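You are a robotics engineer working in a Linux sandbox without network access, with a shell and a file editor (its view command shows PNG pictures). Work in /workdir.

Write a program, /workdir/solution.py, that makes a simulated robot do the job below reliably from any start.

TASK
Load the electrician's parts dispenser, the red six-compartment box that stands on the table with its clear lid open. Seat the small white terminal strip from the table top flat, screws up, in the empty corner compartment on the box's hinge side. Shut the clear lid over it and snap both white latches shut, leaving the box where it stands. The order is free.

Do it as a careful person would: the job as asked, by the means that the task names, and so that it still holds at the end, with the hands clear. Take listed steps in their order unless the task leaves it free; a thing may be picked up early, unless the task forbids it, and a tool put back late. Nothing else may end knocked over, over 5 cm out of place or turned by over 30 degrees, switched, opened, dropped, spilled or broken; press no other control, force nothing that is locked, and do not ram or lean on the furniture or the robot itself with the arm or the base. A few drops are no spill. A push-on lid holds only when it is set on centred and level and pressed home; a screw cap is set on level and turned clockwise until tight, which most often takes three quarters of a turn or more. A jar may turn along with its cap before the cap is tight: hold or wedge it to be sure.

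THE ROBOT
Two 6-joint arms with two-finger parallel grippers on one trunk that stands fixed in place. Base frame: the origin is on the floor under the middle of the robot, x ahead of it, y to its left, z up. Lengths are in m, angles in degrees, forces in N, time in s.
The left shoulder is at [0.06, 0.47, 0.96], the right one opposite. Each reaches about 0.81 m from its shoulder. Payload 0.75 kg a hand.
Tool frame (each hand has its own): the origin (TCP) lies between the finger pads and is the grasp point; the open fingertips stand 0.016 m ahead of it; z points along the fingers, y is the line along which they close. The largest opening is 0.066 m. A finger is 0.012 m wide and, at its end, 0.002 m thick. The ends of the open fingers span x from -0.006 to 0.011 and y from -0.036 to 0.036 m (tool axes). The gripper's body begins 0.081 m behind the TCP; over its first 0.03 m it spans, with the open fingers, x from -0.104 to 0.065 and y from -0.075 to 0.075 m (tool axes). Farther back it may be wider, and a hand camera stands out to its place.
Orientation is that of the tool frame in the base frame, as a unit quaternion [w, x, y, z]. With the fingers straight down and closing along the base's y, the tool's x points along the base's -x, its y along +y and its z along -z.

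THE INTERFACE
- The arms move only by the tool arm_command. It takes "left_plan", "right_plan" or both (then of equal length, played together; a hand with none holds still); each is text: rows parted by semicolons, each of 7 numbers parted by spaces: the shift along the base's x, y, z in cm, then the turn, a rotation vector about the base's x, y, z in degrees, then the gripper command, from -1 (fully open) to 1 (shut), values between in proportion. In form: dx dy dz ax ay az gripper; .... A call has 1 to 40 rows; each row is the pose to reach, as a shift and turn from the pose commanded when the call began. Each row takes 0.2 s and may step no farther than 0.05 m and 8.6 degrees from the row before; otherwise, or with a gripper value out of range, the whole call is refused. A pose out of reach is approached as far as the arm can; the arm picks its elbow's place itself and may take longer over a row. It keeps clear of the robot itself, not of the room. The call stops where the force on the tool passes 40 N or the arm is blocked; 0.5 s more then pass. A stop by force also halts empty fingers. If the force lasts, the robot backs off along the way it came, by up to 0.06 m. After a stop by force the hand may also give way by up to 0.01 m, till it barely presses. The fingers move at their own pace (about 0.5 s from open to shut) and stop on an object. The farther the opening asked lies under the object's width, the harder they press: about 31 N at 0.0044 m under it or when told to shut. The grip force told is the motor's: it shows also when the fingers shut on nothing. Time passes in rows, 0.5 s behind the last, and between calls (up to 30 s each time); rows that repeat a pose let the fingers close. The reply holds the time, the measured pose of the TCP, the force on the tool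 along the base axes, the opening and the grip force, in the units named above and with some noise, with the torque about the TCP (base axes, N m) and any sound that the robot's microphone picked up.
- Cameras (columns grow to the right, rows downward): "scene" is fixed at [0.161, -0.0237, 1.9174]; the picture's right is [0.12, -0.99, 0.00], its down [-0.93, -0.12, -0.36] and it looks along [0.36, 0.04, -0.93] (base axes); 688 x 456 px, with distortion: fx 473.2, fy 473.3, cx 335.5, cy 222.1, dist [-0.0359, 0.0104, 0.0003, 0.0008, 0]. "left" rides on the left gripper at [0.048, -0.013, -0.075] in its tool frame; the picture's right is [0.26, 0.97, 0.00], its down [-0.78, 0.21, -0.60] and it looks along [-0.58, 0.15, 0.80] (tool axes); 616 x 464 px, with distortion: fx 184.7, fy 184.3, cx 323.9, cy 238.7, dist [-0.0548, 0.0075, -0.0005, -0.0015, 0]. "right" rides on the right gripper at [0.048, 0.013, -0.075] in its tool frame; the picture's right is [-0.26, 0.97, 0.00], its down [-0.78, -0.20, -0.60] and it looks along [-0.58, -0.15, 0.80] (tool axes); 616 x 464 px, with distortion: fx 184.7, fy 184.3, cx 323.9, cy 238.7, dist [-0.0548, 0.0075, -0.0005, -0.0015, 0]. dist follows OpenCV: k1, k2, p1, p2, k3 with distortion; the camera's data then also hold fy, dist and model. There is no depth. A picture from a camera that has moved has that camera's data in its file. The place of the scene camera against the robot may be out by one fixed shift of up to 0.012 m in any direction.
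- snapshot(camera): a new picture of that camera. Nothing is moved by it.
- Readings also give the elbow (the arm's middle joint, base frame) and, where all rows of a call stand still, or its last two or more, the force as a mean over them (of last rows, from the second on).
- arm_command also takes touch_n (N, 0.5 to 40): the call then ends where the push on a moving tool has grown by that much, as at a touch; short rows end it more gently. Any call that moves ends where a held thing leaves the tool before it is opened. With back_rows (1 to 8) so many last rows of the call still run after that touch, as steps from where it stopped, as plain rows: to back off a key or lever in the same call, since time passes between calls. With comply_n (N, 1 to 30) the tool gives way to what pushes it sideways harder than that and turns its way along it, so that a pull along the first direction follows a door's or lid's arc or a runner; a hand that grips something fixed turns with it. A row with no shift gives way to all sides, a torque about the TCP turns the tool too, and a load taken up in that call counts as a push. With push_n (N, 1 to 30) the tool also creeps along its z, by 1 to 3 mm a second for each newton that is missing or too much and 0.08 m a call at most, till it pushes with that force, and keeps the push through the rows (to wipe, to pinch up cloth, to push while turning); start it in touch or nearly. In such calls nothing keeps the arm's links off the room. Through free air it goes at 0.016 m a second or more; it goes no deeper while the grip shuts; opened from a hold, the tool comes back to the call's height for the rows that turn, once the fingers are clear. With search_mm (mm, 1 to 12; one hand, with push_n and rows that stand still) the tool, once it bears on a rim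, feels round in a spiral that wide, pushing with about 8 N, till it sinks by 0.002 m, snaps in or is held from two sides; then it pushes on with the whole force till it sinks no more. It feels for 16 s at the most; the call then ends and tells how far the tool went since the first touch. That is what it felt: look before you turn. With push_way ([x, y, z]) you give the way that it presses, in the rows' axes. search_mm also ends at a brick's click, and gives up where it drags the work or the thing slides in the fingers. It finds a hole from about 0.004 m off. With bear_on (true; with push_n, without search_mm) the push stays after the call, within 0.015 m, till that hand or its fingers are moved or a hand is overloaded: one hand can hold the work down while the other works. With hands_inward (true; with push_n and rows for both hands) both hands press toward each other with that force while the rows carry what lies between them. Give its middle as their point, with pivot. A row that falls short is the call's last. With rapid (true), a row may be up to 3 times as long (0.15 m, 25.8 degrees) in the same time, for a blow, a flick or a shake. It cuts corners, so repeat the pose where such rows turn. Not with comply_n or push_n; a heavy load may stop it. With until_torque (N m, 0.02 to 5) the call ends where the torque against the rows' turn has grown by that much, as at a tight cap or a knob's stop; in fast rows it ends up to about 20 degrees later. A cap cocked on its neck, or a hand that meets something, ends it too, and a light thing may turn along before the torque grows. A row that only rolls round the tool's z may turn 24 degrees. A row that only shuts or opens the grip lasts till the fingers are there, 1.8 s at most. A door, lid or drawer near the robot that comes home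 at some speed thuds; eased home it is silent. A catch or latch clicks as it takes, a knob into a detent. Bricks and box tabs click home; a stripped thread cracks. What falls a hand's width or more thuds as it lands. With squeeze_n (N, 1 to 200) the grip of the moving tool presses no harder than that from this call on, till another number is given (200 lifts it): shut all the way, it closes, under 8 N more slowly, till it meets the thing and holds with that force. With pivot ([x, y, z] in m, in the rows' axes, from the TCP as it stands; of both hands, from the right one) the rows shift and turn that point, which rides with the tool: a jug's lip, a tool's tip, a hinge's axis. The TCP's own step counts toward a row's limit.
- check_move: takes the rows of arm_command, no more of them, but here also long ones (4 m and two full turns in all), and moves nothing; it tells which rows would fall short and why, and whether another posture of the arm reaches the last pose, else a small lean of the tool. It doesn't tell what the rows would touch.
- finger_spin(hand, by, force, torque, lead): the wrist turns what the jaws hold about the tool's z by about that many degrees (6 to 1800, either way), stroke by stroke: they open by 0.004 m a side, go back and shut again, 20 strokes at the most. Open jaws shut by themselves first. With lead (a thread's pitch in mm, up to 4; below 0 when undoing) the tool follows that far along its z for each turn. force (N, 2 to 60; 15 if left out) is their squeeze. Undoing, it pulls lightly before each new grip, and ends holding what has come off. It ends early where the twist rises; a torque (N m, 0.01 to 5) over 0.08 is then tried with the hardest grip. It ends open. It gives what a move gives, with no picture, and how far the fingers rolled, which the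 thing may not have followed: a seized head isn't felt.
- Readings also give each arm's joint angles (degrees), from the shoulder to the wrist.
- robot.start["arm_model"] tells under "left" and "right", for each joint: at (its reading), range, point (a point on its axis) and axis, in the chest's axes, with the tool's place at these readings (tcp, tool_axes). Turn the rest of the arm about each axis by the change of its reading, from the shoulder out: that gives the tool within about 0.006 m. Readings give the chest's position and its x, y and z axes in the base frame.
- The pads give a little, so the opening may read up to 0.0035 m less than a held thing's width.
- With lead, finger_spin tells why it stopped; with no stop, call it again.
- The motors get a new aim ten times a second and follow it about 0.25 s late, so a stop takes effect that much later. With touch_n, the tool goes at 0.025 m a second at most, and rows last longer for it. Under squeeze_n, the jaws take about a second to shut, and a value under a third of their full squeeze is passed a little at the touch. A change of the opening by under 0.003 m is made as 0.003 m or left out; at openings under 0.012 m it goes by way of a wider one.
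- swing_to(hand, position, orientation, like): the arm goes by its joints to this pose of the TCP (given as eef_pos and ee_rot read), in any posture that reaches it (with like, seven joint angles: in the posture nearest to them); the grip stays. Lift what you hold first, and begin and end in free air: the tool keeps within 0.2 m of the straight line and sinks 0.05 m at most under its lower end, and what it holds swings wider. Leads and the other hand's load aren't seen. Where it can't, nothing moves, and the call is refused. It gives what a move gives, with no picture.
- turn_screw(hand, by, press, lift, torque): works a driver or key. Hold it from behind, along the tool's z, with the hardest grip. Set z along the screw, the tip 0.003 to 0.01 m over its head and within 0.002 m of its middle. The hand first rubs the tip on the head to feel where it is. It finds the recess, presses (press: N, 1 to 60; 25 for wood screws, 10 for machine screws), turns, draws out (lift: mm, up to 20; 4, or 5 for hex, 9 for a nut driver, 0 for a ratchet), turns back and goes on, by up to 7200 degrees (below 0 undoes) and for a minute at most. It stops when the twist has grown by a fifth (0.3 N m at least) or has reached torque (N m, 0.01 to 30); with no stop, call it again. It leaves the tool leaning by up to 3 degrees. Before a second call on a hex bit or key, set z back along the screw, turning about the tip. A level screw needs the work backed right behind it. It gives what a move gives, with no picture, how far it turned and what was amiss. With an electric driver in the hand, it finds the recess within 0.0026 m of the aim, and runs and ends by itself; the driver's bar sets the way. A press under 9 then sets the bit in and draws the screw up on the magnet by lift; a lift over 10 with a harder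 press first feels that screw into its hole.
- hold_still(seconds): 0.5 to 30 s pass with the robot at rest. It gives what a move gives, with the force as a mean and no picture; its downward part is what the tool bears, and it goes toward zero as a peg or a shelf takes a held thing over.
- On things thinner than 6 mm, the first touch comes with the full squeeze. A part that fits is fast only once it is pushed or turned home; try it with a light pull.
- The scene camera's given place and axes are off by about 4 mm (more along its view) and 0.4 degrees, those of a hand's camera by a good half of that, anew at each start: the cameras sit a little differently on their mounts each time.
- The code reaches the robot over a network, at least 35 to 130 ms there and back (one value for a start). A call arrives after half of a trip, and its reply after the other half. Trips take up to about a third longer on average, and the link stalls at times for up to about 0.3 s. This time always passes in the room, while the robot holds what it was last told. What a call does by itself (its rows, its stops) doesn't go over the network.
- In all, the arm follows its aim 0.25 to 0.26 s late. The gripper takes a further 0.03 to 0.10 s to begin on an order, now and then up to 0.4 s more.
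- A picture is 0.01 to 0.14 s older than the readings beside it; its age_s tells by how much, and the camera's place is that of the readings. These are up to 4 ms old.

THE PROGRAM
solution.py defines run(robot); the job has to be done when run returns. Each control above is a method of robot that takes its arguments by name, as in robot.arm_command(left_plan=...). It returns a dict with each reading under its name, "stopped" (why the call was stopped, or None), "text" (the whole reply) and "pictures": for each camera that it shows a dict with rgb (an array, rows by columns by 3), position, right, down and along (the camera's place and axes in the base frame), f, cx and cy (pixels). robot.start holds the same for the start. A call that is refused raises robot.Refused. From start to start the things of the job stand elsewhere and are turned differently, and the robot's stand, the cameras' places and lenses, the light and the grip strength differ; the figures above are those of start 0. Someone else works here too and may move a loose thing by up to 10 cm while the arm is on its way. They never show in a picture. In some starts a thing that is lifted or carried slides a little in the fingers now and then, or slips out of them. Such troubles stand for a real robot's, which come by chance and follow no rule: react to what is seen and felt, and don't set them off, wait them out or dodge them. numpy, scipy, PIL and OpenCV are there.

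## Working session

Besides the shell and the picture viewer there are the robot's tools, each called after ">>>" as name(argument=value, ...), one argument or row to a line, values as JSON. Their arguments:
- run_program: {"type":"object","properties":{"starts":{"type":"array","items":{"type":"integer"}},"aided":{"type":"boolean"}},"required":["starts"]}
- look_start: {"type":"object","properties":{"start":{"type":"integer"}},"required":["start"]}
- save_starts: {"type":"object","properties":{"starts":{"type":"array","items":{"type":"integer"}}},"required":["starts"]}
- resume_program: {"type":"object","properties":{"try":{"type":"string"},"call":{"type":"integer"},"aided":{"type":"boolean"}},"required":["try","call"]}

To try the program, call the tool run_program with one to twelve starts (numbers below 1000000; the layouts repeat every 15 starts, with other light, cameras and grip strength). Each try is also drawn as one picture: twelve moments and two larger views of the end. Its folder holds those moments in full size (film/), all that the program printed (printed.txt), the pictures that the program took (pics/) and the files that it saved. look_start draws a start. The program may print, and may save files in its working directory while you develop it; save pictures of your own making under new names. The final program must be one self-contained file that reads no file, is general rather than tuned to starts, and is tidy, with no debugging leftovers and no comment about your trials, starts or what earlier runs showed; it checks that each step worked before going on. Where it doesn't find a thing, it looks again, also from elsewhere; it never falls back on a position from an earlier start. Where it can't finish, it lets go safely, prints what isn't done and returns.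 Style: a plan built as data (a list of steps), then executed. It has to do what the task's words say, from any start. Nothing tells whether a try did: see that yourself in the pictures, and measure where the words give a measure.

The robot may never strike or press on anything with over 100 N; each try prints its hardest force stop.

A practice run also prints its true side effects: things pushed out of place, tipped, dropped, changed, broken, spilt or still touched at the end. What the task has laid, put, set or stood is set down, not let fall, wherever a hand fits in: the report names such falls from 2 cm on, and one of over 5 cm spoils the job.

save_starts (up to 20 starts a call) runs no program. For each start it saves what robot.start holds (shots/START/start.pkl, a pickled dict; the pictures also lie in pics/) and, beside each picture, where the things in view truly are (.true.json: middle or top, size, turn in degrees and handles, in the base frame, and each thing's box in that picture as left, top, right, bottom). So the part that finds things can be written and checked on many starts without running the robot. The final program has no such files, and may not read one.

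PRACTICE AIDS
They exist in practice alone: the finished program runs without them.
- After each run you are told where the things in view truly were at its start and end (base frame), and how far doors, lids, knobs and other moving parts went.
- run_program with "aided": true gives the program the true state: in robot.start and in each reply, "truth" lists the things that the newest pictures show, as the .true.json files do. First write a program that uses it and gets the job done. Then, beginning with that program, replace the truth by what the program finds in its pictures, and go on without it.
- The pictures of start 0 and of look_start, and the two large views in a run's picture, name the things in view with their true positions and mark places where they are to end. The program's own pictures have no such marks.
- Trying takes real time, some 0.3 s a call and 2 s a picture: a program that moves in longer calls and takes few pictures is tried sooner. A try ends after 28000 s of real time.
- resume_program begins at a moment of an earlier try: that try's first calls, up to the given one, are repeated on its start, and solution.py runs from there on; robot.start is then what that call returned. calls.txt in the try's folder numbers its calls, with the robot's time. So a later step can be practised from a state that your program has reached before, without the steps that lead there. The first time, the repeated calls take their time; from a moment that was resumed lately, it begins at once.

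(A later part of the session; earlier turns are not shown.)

```bash
cd /workdir; wc -l src/*; cat src/p1*; cat src/p3*
```

```text
  131 src/p1_head.py
  382 src/p2_vision.py
  173 src/p3_arm.py
  143 src/p4_grasp.py
  417 src/p5_job.py
 1246 total
"""Load the parts dispenser: seat the terminal strip, shut the lid and snap both latches.

The scene camera tells roughly where things are. Every contact is then aimed with a hand
camera, from the posture in which it is made, because the arms' readings are only approximate.
Lengths are in m, angles in degrees, forces in N.
"""
import itertools
from collections import namedtuple
from contextlib import suppress

import cv2
import numpy as np
from scipy.ndimage import gaussian_filter, map_coordinates
from scipy.optimize import least_squares
from scipy.spatial.transform import Rotation

# The box. Origin in the middle of the rim, x toward the hinge, z up.
BOX_X, BOX_Y, BOX_HEIGHT = .07, .1, .04
WALL, DIVIDER, DIVIDER_Y = .0027, .0013, .0326
CELL_X, CELL_Y, CELL_HALF, FLOOR = .0343, .0656, .032, -.038
HINGE, LID_LENGTH, LID_TOP = np.array([.071, 0, .0015]), .145, .005
LATCH_X, LATCH_Y, LATCH_Z = -.0705, .062, -.018
PLATE_RADIUS, PLATE_LIP = .027, .007

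# The strip. Origin in the middle of its screw heads, x along it, z up.
STRIP_LENGTH, STRIP_WIDTH, STRIP_HEIGHT = .06, .018, .015
PITCH = .01
SCREWS = PITCH * np.array([[i - 2.5, j - .5, 0] for i in range(6) for j in range(2)])

# The gripper, in the tool frame.
FULL_OPENING = .066
TIP = np.array([.0024, 0, .016])
TIP_CORNER = np.array([-.0022, 0, .016])

UP = np.array([0., 0., 1.])


class Trouble(Exception):
    """A step did not work; it may be tried again."""


# ---------------------------------------------------------------- geometry

def norm(v):
    return float(np.linalg.norm(v))


def unit(v):
    return np.asarray(v, float) / norm(v)


def turn(vector):
    return Rotation.from_rotvec(np.radians(vector)).as_matrix()


def turn_of(R):
    return np.degrees(Rotation.from_matrix(R).as_rotvec())


def about(axis, angle):
    """Rotation about the x, y or z axis."""
    i, j = {'x': (1, 2), 'y': (2, 0), 'z': (0, 1)}[axis]
    R = np.eye(3)
    R[i, i] = R[j, j] = np.cos(np.radians(angle))
    R[j, i] = np.sin(np.radians(angle))
    R[i, j] = -R[j, i]
    return R


def heading(v):
    return float(np.degrees(np.arctan2(v[1], v[0])))


def wrap(angle):
    return (angle + 180) % 360 - 180


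def angle_between(a, b):
    return float(np.degrees(np.arccos(np.clip(unit(a) @ unit(b), -1, 1))))


def corner(a, b, c):
    """The angle of a triangle between its sides a and b."""
    return float(np.degrees(np.arccos(np.clip((a * a + b * b - c * c) / (2 * a * b), -1, 1))))


def leaning(azimuth, tilt):
    """Tool orientation with the fingertips leaning toward an azimuth and the camera ahead."""
    return about('z', azimuth) @ about('y', -tilt) @ about('x', 180)


class Pose:
    def __init__(self, p=(0, 0, 0), R=np.eye(3)):
        self.p, self.R = np.array(p, float), R

    def __matmul__(self, other):
        if isinstance(other, Pose):
            return Pose(self @ other.p, self.R @ other.R)
        return self.p + np.asarray(other, float) @ self.R.T

    def inverse(self):
        return Pose(-self.p @ self.R, self.R.T)

    def shifted(self, shift):
        return Pose(self.p + shift, self.R)

    def backed(self, distance):
        return self.shifted(-distance * self.R[:, 2])

    def nudged(self, change):
        return Pose(self.p + change[:3], turn(change[3:]) @ self.R)

    def change_to(self, other):
        return np.r_[other.p - self.p, turn_of(other.R @ self.R.T)]

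    def steps_to(self, other, step, turn_step):
        change = self.change_to(other)
        count = int(max(norm(change[:3]) / step, norm(change[3:]) / turn_step)) + 1
        return [self.nudged(change * k / count) for k in range(1, count + 1)]


def route(corners, step):
    """Poses in short steps along straight ways through some poses."""
    return corners[:1] + [pose for a, b in zip(corners, corners[1:]) for pose in a.steps_to(b, step, 5)]


def tool_at(point, R, part=TIP):
    """The tool pose that brings a part of the gripper to a point."""
    return Pose(point - R @ part, R)


# ---------------------------------------------------------------- the arms

UPPER_ARM, FOREARM, HAND, ELBOW_OFFSET = .3059, .3, .1997, 11.31
JOINT_RANGE = np.array([[-170, -100, 2, -174.5, 6, -174.5], [170, 68, 160, 174.5, 125, 174.5]])
SPARE_A_DEGREE = .0015
FOLDED, LOOKOUT = [-15, 85, 0, 110], [15, 60, 0, 65, 0]
STIFFNESS = np.array([4, 4, 4, 1, 1.5, 1])  # N m a degree
DEAD_BAND = np.array([.05, .12, .12, .1, .12, .2])


class Arm:
    """An arm with its gripper and camera. Its soft joints are aimed ahead of their goals."""

    def __init__(self, robot, side):
        self.robot, self.side = robot, side
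        self.mirror = np.array([-1, 1, 1, -1, 1, -1]) if side == 'left' else np.ones(6)
        self.shoulder = np.array([.06, -.47 * self.mirror[0], .96])
        self.heard = ''
        self.read(robot.start)
        self.home, self.opening = self.pose, FULL_OPENING
        self.aim, self.load, self.trim = self.joints(self.pose), np.zeros(6), np.zeros((2, 6))
        self.camera = self.pose.inverse() @ View(robot.start['pictures'][side]).camera
        self.mount = np.zeros(3)

    def read(self, reply):
        rotation = Rotation.from_quat(np.roll(reply[self.side + '_ee_rot'], -1))
        self.pose = Pose(reply[self.side + '_eef_pos'], rotation.as_matrix())
        self.width = reply[self.side + '_gripper_width']
        self.heard += str(reply.get('heard') or '')

    def place(self, joints):
        """The tool pose at these joint angles."""
        base, shoulder, elbow, roll, bend, spin = joints * self.mirror
        upper = about('z', base) @ about('y', shoulder + ELBOW_OFFSET)
        fore = about('z', base) @ about('y', shoulder + elbow)
        R = fore @ about('z', roll) @ about('y', bend) @ about('z', spin)
        return Pose(self.shoulder + UPPER_ARM * upper[:, 2] + FOREARM * fore[:, 2] + HAND * R[:, 2], R)

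    def joints(self, pose):
        """The joint angles for a tool pose, with the elbow up."""
        wrist = pose @ (-HAND * UP) - self.shoulder
        base, slope, span = heading(wrist), angle_between(wrist, UP), norm(wrist)
        upper = slope - corner(UPPER_ARM, span, FOREARM)
        fore = slope + corner(FOREARM, span, UPPER_ARM)
        R = (about('z', base) @ about('y', fore)).T @ pose.R
        return self.mirror * [base, upper - ELBOW_OFFSET, fore - upper + ELBOW_OFFSET,
                              heading(R[:, 2]), angle_between(R[:, 2], UP), heading([-R[2, 0], R[2, 1]])]

    def slack(self, pose):
        """How much farther the arm could stretch."""
        return UPPER_ARM + FOREARM - .001 - norm(pose @ (-HAND * UP) - self.shoulder)

    def spare(self, poses):
        """The reach that is left over as the arm goes through poses; below 0 if it cannot."""
        slack = min(map(self.slack, poses))
        if slack < -.005:
            return slack
        joints = np.array([self.joints(pose) for pose in poses])
        if (abs(np.diff(joints, axis=0)) > 120).any():
            return -1.
        return min(slack, SPARE_A_DEGREE * np.minimum(joints - JOINT_RANGE[0], JOINT_RANGE[1] - joints).min())

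    def lead(self, joints, way):
        """How far each joint's aim has to lie from its goal, for sag and for friction."""
        radius = norm((self.place(joints).p - self.shoulder)[:2])
        sag = np.array([0, -.3 - 1.85 * radius, -.55, 0, 0, 0])
        friction = np.array([.18, .35 + 1.3 * radius, .45, .17, .3, .3])
        return sag + way * friction + (way < 0) * self.trim[0] + (way > 0) * self.trim[1]

    def pressing(self, joints, force):
        """The further change of aim that makes the tool press down with a force."""
        heights = np.array([self.place(joints + change).p[2] for change in .01 * np.eye(6)])
        return -force * (heights - self.place(joints).p[2]) / np.radians(.01) / STIFFNESS

    def follow(self, path, opening=None, step=.02, press=0, rest=0, free=True):
        """Go through poses. With free, nothing is touched, so what is missed trims the lead."""
        poses = route([self.pose, *path], step)
        if self.spare(poses) < -.005:
            raise Trouble('a pose is out of reach')
        self.opening = self.opening if opening is None else opening
        aim, passed, way = self.aim - self.load, self.joints(self.pose), np.zeros(6)
        self.load, rows = self.pressing(passed, press), [self.place(self.aim)]
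        for goal in map(self.joints, poses[1:]):
            moves = abs(goal - passed) > DEAD_BAND
            way, passed = np.where(moves, np.sign(goal - passed), way), np.where(moves, goal, passed)
            aim = np.clip(np.where(way != 0, goal + self.lead(goal, way), aim), *JOINT_RANGE)
            rows += rows[-1].steps_to(self.place(aim + self.load), step + .012, 8)
        self.play(rows + rows[-1:] * rest)
        if free and self.slack(self.pose) > .012:
            miss = .6 * np.clip(goal - self.joints(self.pose), -.6, .6)
            self.trim = np.clip(self.trim + miss * [way < 0, way > 0], -1, 1)

    def play(self, rows):
        """Send rows of poses; the first is the pose that is commanded now."""
        grip = 1 - 2 * self.opening / FULL_OPENING
        for first in range(0, len(rows) - 1, 40):
            start, *part = rows[first:first + 41]
            changes = (start.change_to(row) * [100, 100, 100, 1, 1, 1] for row in part)
            plan = ';'.join(' '.join(f'{value:.3f}' for value in (*change, grip)) for change in changes)
            reply = self.robot.arm_command(**{self.side + '_plan': plan})
            self.read(reply)
            if reply['stopped']:
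                joints = self.joints(self.pose)
                self.aim, self.load = joints + self.lead(joints, np.zeros(6)), np.zeros(6)
                raise Trouble(f'the {self.side} arm was stopped: {reply["stopped"]}')
            self.aim = self.joints(part[-1])

    def grip(self, opening):
        self.opening = opening
        self.play([self.place(self.aim)] * 5)

    def swing(self, joints):
        aim = joints + self.lead(joints, np.zeros(6))
        pose = self.place(aim)
        reply = self.robot.swing_to(hand=self.side, position=pose.p.tolist(), like=np.insert(aim, 2, 0).tolist(),
                                    orientation=np.roll(Rotation.from_matrix(pose.R).as_quat(), 1).tolist())
        self.read(reply)
        self.aim, self.load = aim, np.zeros(6)
        if reply['stopped']:
            raise Trouble(f'the {self.side} arm was stopped: {reply["stopped"]}')

    def folded(self, pose):
        joints = self.joints(pose)
        return np.array([joints[0], *FOLDED, joints[5]])

    def travel(self, pose):
        """Go to a far pose by way of the folded posture, high and near the robot."""
        if self.spare([pose]) < 0:
            raise Trouble('a pose is out of reach')
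        for joints in (self.folded(self.pose), self.folded(pose), self.joints(pose)):
            if abs(joints - self.joints(self.pose)).max() > 5:
                self.swing(joints)

    def go(self, pose, opening=None):
        """Go to a pose in free air, straight if it is near."""
        if abs(self.joints(pose) - self.joints(self.pose)).max() > 30:
            self.travel(pose)
        self.follow([pose], opening)

    def park(self, back=0.):
        """Take the hand out of the way, first backing it out along its fingers."""
        if norm(self.pose.p - self.home.p) > .03:
            for pose in (self.pose.backed(back), self.pose.backed(back / 2)):
                if back and self.spare([pose]) > 0:
                    self.follow([pose], step=.01, free=False)
                    break
            self.travel(self.home)

    def lower(self, poses, lag):
        """Go down through poses till something makes the hand lag this far behind."""
        for pose in poses:
            self.follow([pose], free=False)
            if self.pose.p[2] - pose.p[2] > lag:
                return

    def look(self):
        view = View(self.robot.snapshot(camera=self.side)['pictures'][self.side])
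        self.pose = view.camera @ self.camera.inverse()
        view.camera = view.camera.shifted(self.pose.R @ self.mount)
        return view

    def calibrate(self):
        """Measure how the camera sits, turning the hand till the open fingers show against something light."""
        for bend, spin in ((0, 0), (30, 0), (15, 70), (15, -70), (50, 0), (30, 140), (30, -140)):
            if bend:
                self.swing(self.folded(self.home) * [1, 1, 1, 1, 1, 0] + [0, 0, 0, 0, -bend, spin])
            change = measure_mount(self.look(), self.pose)
            if change is not None:
                self.mount = self.mount + change
                return
        raise Trouble(f'the {self.side} camera does not show the fingers clearly')
```

```bash
cd /workdir; cat src/p5*
```

```text
# ---------------------------------------------------------------- the job

class Job:
    """The robot, and what is known of the things so far."""

    def __init__(self, robot):
        self.robot = robot
        self.left, self.right = Arm(robot, 'left'), Arm(robot, 'right')
        self.box = self.surveyed_box = self.cell = self.strip = None
        self.seatings = self.grasp = self.azimuth = None
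        self.holder = self.hold = None
        self.way_back = []
        self.seated = self.lid_shut = False
        self.latched = {-1: False, 1: False}

    def overviews(self):
        """Pictures of the table from above: the scene camera's, then some from the raised hands."""
        self.left.park()
        self.right.park()
        yield View(self.robot.snapshot(camera='scene')['pictures']['scene'])
        for arm in (self.right, self.left):
            for base in (25, 55):
                arm.travel(arm.place(np.array([base, *LOOKOUT])))
                yield arm.look()
            arm.park()

    def glance(self, arm):
        """Take a picture and, if it shows the box well enough, note where that is."""
        view = arm.look()
        self.box = track_box(view, self.box) or self.box
        return view

    def see_box(self, arm):
        before, view = self.box, self.glance(arm)
        if self.box is before:
            raise Trouble('the box is not where it was')
        return view

    def see_strip(self, arm, reach):
        yaws = range(0, 180, 5) if reach > .02 else (-5, 0, 5)
        self.strip = track_strip(self.glance(arm), self.strip, reach, yaws)
        if self.strip is None:
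            raise Trouble('the strip is not where it was')

    def feel_strip(self, width):
        if not width - .005 < self.holder.width < width + .003:
            raise Trouble('the strip is not in the fingers')

    def see_hold(self, view):
        """Check that the left hand still has the strip much as it took it."""
        self.feel_strip(STRIP_WIDTH)
        strip = track_strip(view, self.left.pose @ self.hold, .01, (0,))
        if strip is None:
            raise Trouble('the strip has moved in the fingers')
        self.hold = self.left.pose.inverse() @ strip

    def see_seated(self, view):
        """Whether the strip lies flat, screws up, on the floor of its cell."""
        expected = self.box @ Pose(self.cell + (FLOOR + STRIP_HEIGHT) * UP, about('z', -45))
        for strip in filter(None, (track_strip(view, expected, .015, dark=dark) for dark in (False, True))):
            offset, slope = (strip.p - expected.p) @ self.box.R, angle_between(strip.R[:, 2], self.box.R[:, 2])
            if abs(offset[2]) < .006 and norm(offset) < .025 and slope < 9:
                return True
        return False


# ---------------------------------------------------------------- steps: looking around

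def check_cameras(job):
    job.left.calibrate()
    job.right.calibrate()


def find_box(job):
    for view in job.overviews():
        box = search_box(view)
        if box and not lid_is_shut(view, box):
            break
    else:
        raise Trouble('the box was not found')
    job.box = box
    if job.cell is None:
        side = min((-1, 1), key=lambda side: contents(view, box, side))
        job.cell = np.array([CELL_X, side * CELL_Y - .0015, 0])


def survey_corner(job):
    arm, point = job.left, job.box @ job.cell
    job.right.park()
    arm.travel(tool_at(point + .03 * UP, leaning(heading(point - arm.shoulder) - 8, 38)).backed(.06))
    job.see_box(arm)
    arm.follow([tool_at(job.box @ job.cell + .02 * UP, arm.pose.R).backed(.035)], .03)
    job.seated = job.see_seated(job.see_box(arm))
    job.surveyed_box, job.seatings = job.box, seatings(arm, job.box, job.cell)
    arm.follow([arm.pose.backed(.04)])
    if not job.seatings:
        raise Trouble('the empty corner is out of reach')


def find_strip(job):
    for view in job.overviews():
        job.strip = search_strip(view, Pose(job.box.p + STRIP_LEVEL * UP), .42)
        if job.strip:
            return
    raise Trouble('the strip was not found')


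# ---------------------------------------------------------------- steps: handling the strip

def hover(job, grasp):
    """Bring the open hand over the strip and see where it lies now."""
    (job.right if grasp.arm is job.left else job.left).park()
    grasp.arm.go((job.strip @ grasp.tool).backed(HOVER), FULL_OPENING)
    job.see_strip(grasp.arm, .05)


def take(job, grasp):
    """Come down on the strip, looking as the hand nears, and close on it."""
    arm = grasp.arm
    for back in (.05, .025, 0):
        if grasp.margin(job.box, job.strip) < -.002:
            raise Trouble('the strip cannot be taken this way')
        expected = job.strip
        arm.follow([(expected @ grasp.tool).backed(back)], grasp.opening, step=.012)
        job.see_strip(arm, .015)
        if norm((job.strip.p - expected.p)[:2]) > .005 + .12 * back:
            raise Trouble('the strip has moved')
    job.holder, job.way_back = arm, [arm.pose]
    arm.grip(0)
    job.hold = arm.pose.inverse() @ job.strip
    job.feel_strip(grasp.width)


def release(job, play):
    arm = job.holder
    arm.follow([arm.pose], free=False)
    job.holder = None
    arm.grip(min(arm.width + play, FULL_OPENING))


def set_down(job, pose):
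    """Lower the holding hand till the strip rests on the table, at about this tool pose, and let go."""
    arm = job.holder
    arm.lower((pose.shifted(height * UP) for height in np.arange(.012, -.035, -.004)), .007)
    job.strip = arm.pose @ job.hold
    release(job, .022)
    arm.follow([arm.pose.backed(HOVER)])


def strip_is_ready(job):
    """Whether the left hand can take the strip to the box as it lies; if so it now hovers there."""
    for needed in (.004, .002):
        merit, job.grasp, job.azimuth = seating_grasp(job.left, job.box, job.strip, job.seatings)
        if merit < needed:
            return False
        hover(job, job.grasp)
    return job.grasp.margin(job.box, job.strip) > 0


def shift_strip(job):
    """Move the strip, with either hand, to a place beside the box that suits the left hand."""
    places = list(staging_places(job.left, job.surveyed_box, job.seatings))
    grasps = [Grasp(arm, side, tilt) for arm in (job.right, job.left)
              for side in (0, 180, 90, 270) for tilt in range(-35, 46, 5)]
    grasp, _ = staging_move(grasps, job.box, job.strip, places)
    hover(job, grasp)
    alike = [other for other in grasps if (other.arm, other.side) == (grasp.arm, grasp.side)]
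    try:
        grasp, way = staging_move(alike, job.box, job.strip, places)
    except Trouble:
        grasp, way = staging_move(grasps, job.box, job.strip, places)
    hover(job, grasp)
    take(job, grasp)
    grasp.arm.follow([job.strip.shifted(way[1].p - way[0].p) @ grasp.tool, way[2] @ grasp.tool])
    job.feel_strip(grasp.width)
    set_down(job, way[-1] @ grasp.tool)
    job.see_strip(grasp.arm, .03)
    job.strip = Pose(job.strip.p, about('z', heading(job.strip.R[:, 0])))


def lay_strip_ready(job):
    for _ in range(3):
        if strip_is_ready(job):
            return
        shift_strip(job)
    raise Trouble('the strip lies awkwardly for the left hand')


def pick_strip(job):
    take(job, job.grasp)


def entry_pose(job):
    """The left tool's pose that holds the strip just over its cell."""
    poses = cell_entry(job.left, job.box, job.cell, job.hold @ STRIP_MIDDLE, job.azimuth)
    if poses is None:
        raise Trouble('the empty corner is out of reach')
    return poses[1]


def carry_strip(job):
    arm, job.box = job.left, job.surveyed_box
    for pose in carrying_way(arm.pose, entry_pose(job)):
        arm.follow([pose])
        job.way_back.append(pose)
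        job.see_hold(arm.look())


def descent(job, heights):
    """Tool poses that take the strip straight down its cell with the elbow as it is."""
    arm = job.left
    for height in heights:
        yield over_cell(arm, job.box, job.cell + height * UP, job.hold @ STRIP_MIDDLE,
                        job.azimuth, max(arm.slack(arm.pose), .003)) or arm.pose


def lower_into_cell(job):
    """Lower the strip into its cell as far as the fingers fit; whether it went in."""
    arm = job.left
    for back in (.012, 0):
        arm.follow([entry_pose(job).backed(back)], step=.008)
        job.see_hold(job.see_box(arm))
    job.way_back[4:] = [arm.pose]
    for heights, lag in ((np.arange(.006, -.008, -.004), .012), (np.arange(-.011, -.04, -.004), .007)):
        arm.lower(descent(job, heights), lag)
        job.see_hold(job.glance(arm))
        if (job.box.inverse() @ arm.pose @ job.hold @ STRIP_MIDDLE)[2] > max(heights[-1] + .008, -.012):
            arm.follow(job.way_back[4:], step=.008, free=False)
            return False
    return True


def seat_strip(job):
    arm = job.left
    job.see_box(arm)
    arm.follow([entry_pose(job).backed(.03)], step=.01)
    job.see_hold(job.see_box(arm))
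    if not any(lower_into_cell(job) for _ in range(3)):
        raise Trouble('the strip did not go down into the corner')
    release(job, .008)
    arm.follow([arm.pose.backed(.07)], step=.01)
    job.seated = job.see_seated(job.see_box(arm))
    if not job.seated:
        raise Trouble('the strip does not lie flat in the corner')


def put_back(job):
    """Lay the strip where it was taken from, on an arc that flattens it if it dangles."""
    arm, way = job.holder, job.way_back
    ahead = unit(np.cross(UP, way[0].R[:, 1]))
    ahead *= np.sign(ahead @ way[0].R[:, 2])
    while len(way) > 2:
        arm.follow(way[-1:])
        way.pop()
    if len(way) > 1:
        arm.follow([way[0].shifted(.056 * ((np.cos(angle) - 1) * ahead + np.sin(angle) * UP))
                    for angle in np.radians(np.arange(75, 14, -15))], step=.008, free=False)
        way.pop()
    set_down(job, way[0])


# ---------------------------------------------------------------- steps: the lid and the latches

# Stages of pinching a latch shut: the tool's lean, the fingers' gap, the opening asked, the press on the lid.
# The lean falls as the grip builds up, so that the outer finger also lifts the latch's tab.
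PINCH = [(25, .066, .066, 4), (25, .058, .058, 6), (22, .054, .054, 6), (20, .05, .05, 8), (19, .046, .046, 11),
         (18, .043, .043, 14), (15, .042, .04, 16), (12, .042, .037, 17), (9, .042, .034, 18), (6, .042, .031, 19),
         (3, .042, .031, 19), (0, .042, .031, 19)]


def lid_pose(box, angle, lift=0., y=.085):
    """The tool pose with the fingers on either side of the lid's left edge, the lid at this angle."""
    lid = box @ Pose(HINGE, about('y', angle))
    along = box.R @ leaning(-68, 68)[:, 2]
    across = unit(np.cross(along, np.cross(along, lid.R[:, 2])))
    return tool_at(lid @ [-.115, y, lift], np.c_[np.cross(across, along), across, along])


def latch_pose(box, side, lean=25, gap=FULL_OPENING):
    """The tool pose with one fingertip on the shut lid and the other ahead of a latch's plate."""
    R = box.R @ about('y', -lean) @ about('x', -27) @ leaning(-90, 0)
    return tool_at(box @ [-.044, side * LATCH_Y, .003], R, TIP_CORNER - [0, gap / 2, 0])


def look_over_box(job):
    """See the box from above its front, from one place after another, and whether its lid is shut."""
    arm = job.left
    for side, lean, back in ((-1, 25, .07), (-1, 12, .12), (1, 25, .12), (1, 12, .17)):
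        arm.go(latch_pose(job.box, side, lean).backed(back), FULL_OPENING)
        view = arm.look()
        box = track_box(view, job.box) or back > .1 and search_box(view)
        if box:
            job.box, job.lid_shut = box, lid_is_shut(view, box)
            return
    raise Trouble('the box was not found')


def shut_lid(job):
    """Take the lid's edge loosely between the fingers, lead it down and slide out from under it."""
    arm = job.left
    arm.grip(.044)
    arm.travel(lid_pose(job.box, 92).backed(.07))
    for back in (.06, .035):
        job.see_box(arm)
        arm.follow([lid_pose(job.box, 92).backed(back)])
    job.glance(arm)
    arm.follow([lid_pose(job.box, 92)], step=.01)
    arm.follow([lid_pose(job.box, angle) for angle in (88, 84, 80)], .024, step=.01, free=False)
    job.glance(arm)
    for start, end in ((75, 55), (50, 35), (30, 6)):
        arm.follow([lid_pose(job.box, angle, .0135) for angle in np.linspace(start, end, 6)], step=.01, free=False)
        job.glance(arm)
    arm.follow([lid_pose(job.box, 0, .016, y) for y in (.096, .125)], step=.003, free=False)
    arm.follow([arm.pose.shifted(job.box.R @ [-.03, .02, .08])])
    look_over_box(job)
    if not job.lid_shut:
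        raise Trouble('the lid is still open')


def pinch_latch(job, side):
    """Press on the lid and draw the latch toward that finger; whether it clicked."""
    arm = job.left
    arm.heard = ''
    with suppress(Trouble):
        for lean, gap, opening, press in PINCH:
            arm.follow([latch_pose(job.box, side, lean, gap)], opening, press=press, rest=1, free=False)
            if 'click' in arm.heard:
                break
    with suppress(Trouble):
        arm.grip(arm.width + .002)
        arm.follow([arm.pose], rest=1, free=False)
    arm.follow([arm.pose.backed(.006)], .05, step=.003, free=False)
    return 'click' in arm.heard


def snap_latch(job, side):
    arm = job.left
    arm.go(latch_pose(job.box, side).backed(.06), FULL_OPENING)
    job.see_box(arm)
    for back in (.03, .008):
        arm.follow([latch_pose(job.box, side).backed(back)], step=.01)
        job.glance(arm)
    arm.follow([latch_pose(job.box, side)], step=.004, free=False)
    clicked = pinch_latch(job, side)
    arm.follow([arm.pose.backed(.045)], step=.01)
    view = job.glance(arm)
    job.latched[side] = clicked and latch_is_over(view, job.box, side)
    if not job.latched[side]:
        raise Trouble('the latch has not taken')


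def clear_hands(job):
    """Put down what is held, and take both hands away."""
    if job.holder and job.holder.width > .008:
        put_back(job)
    if job.holder:
        release(job, .018)
    for arm in (job.left, job.right):
        arm.park(.07)


# ---------------------------------------------------------------- the plan

Step = namedtuple('Step', 'goal action done again_from')
TRIES = 5


def seated(job):
    return job.seated


def never(job):
    return False


PLAN = [
    Step('check the hand cameras', check_cameras, never, 'check the hand cameras'),
    Step('find the box', find_box, seated, 'find the box'),
    Step('look into the empty corner', survey_corner, seated, 'find the box'),
    Step('find the strip', find_strip, seated, 'find the box'),
    Step('lay the strip ready', lay_strip_ready, seated, 'find the box'),
    Step('pick up the strip', pick_strip, seated, 'find the box'),
    Step('carry the strip', carry_strip, seated, 'find the box'),
    Step('seat the strip', seat_strip, seated, 'find the box'),
    Step('look over the box', look_over_box, never, 'look over the box'),
    Step('shut the lid', shut_lid, lambda job: job.lid_shut, 'look over the box'),
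    Step('snap the right latch', lambda job: snap_latch(job, -1), lambda job: job.latched[-1], 'look over the box'),
    Step('snap the left latch', lambda job: snap_latch(job, 1), lambda job: job.latched[1], 'look over the box'),
    Step('take the hands away', clear_hands, never, 'take the hands away'),
]


def attempt(job, goal, action):
    """Whether an action went well."""
    try:
        action(job)
    except (Trouble, job.robot.Refused) as trouble:
        print(f'Could not {goal}: {trouble}.')
        return False
    return True


def run(robot):
    job, goals = Job(robot), [step.goal for step in PLAN]
    index, failures = 0, dict.fromkeys(goals, 0)
    while index < len(PLAN):
        step = PLAN[index]
        if step.done(job) or attempt(job, step.goal, step.action):
            index += 1
            continue
        failures[step.goal] += 1
        clear = any(attempt(job, 'let go and back off', clear_hands) for _ in range(4))
        if not clear or failures[step.goal] == TRIES:
            print('Not done:', ', '.join(left.goal for left in PLAN[index:] if not left.done(job)) + '.')
            return
        index = goals.index(step.again_from)
    print('Done: the strip is seated, the lid is shut and both latches have clicked.')
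```

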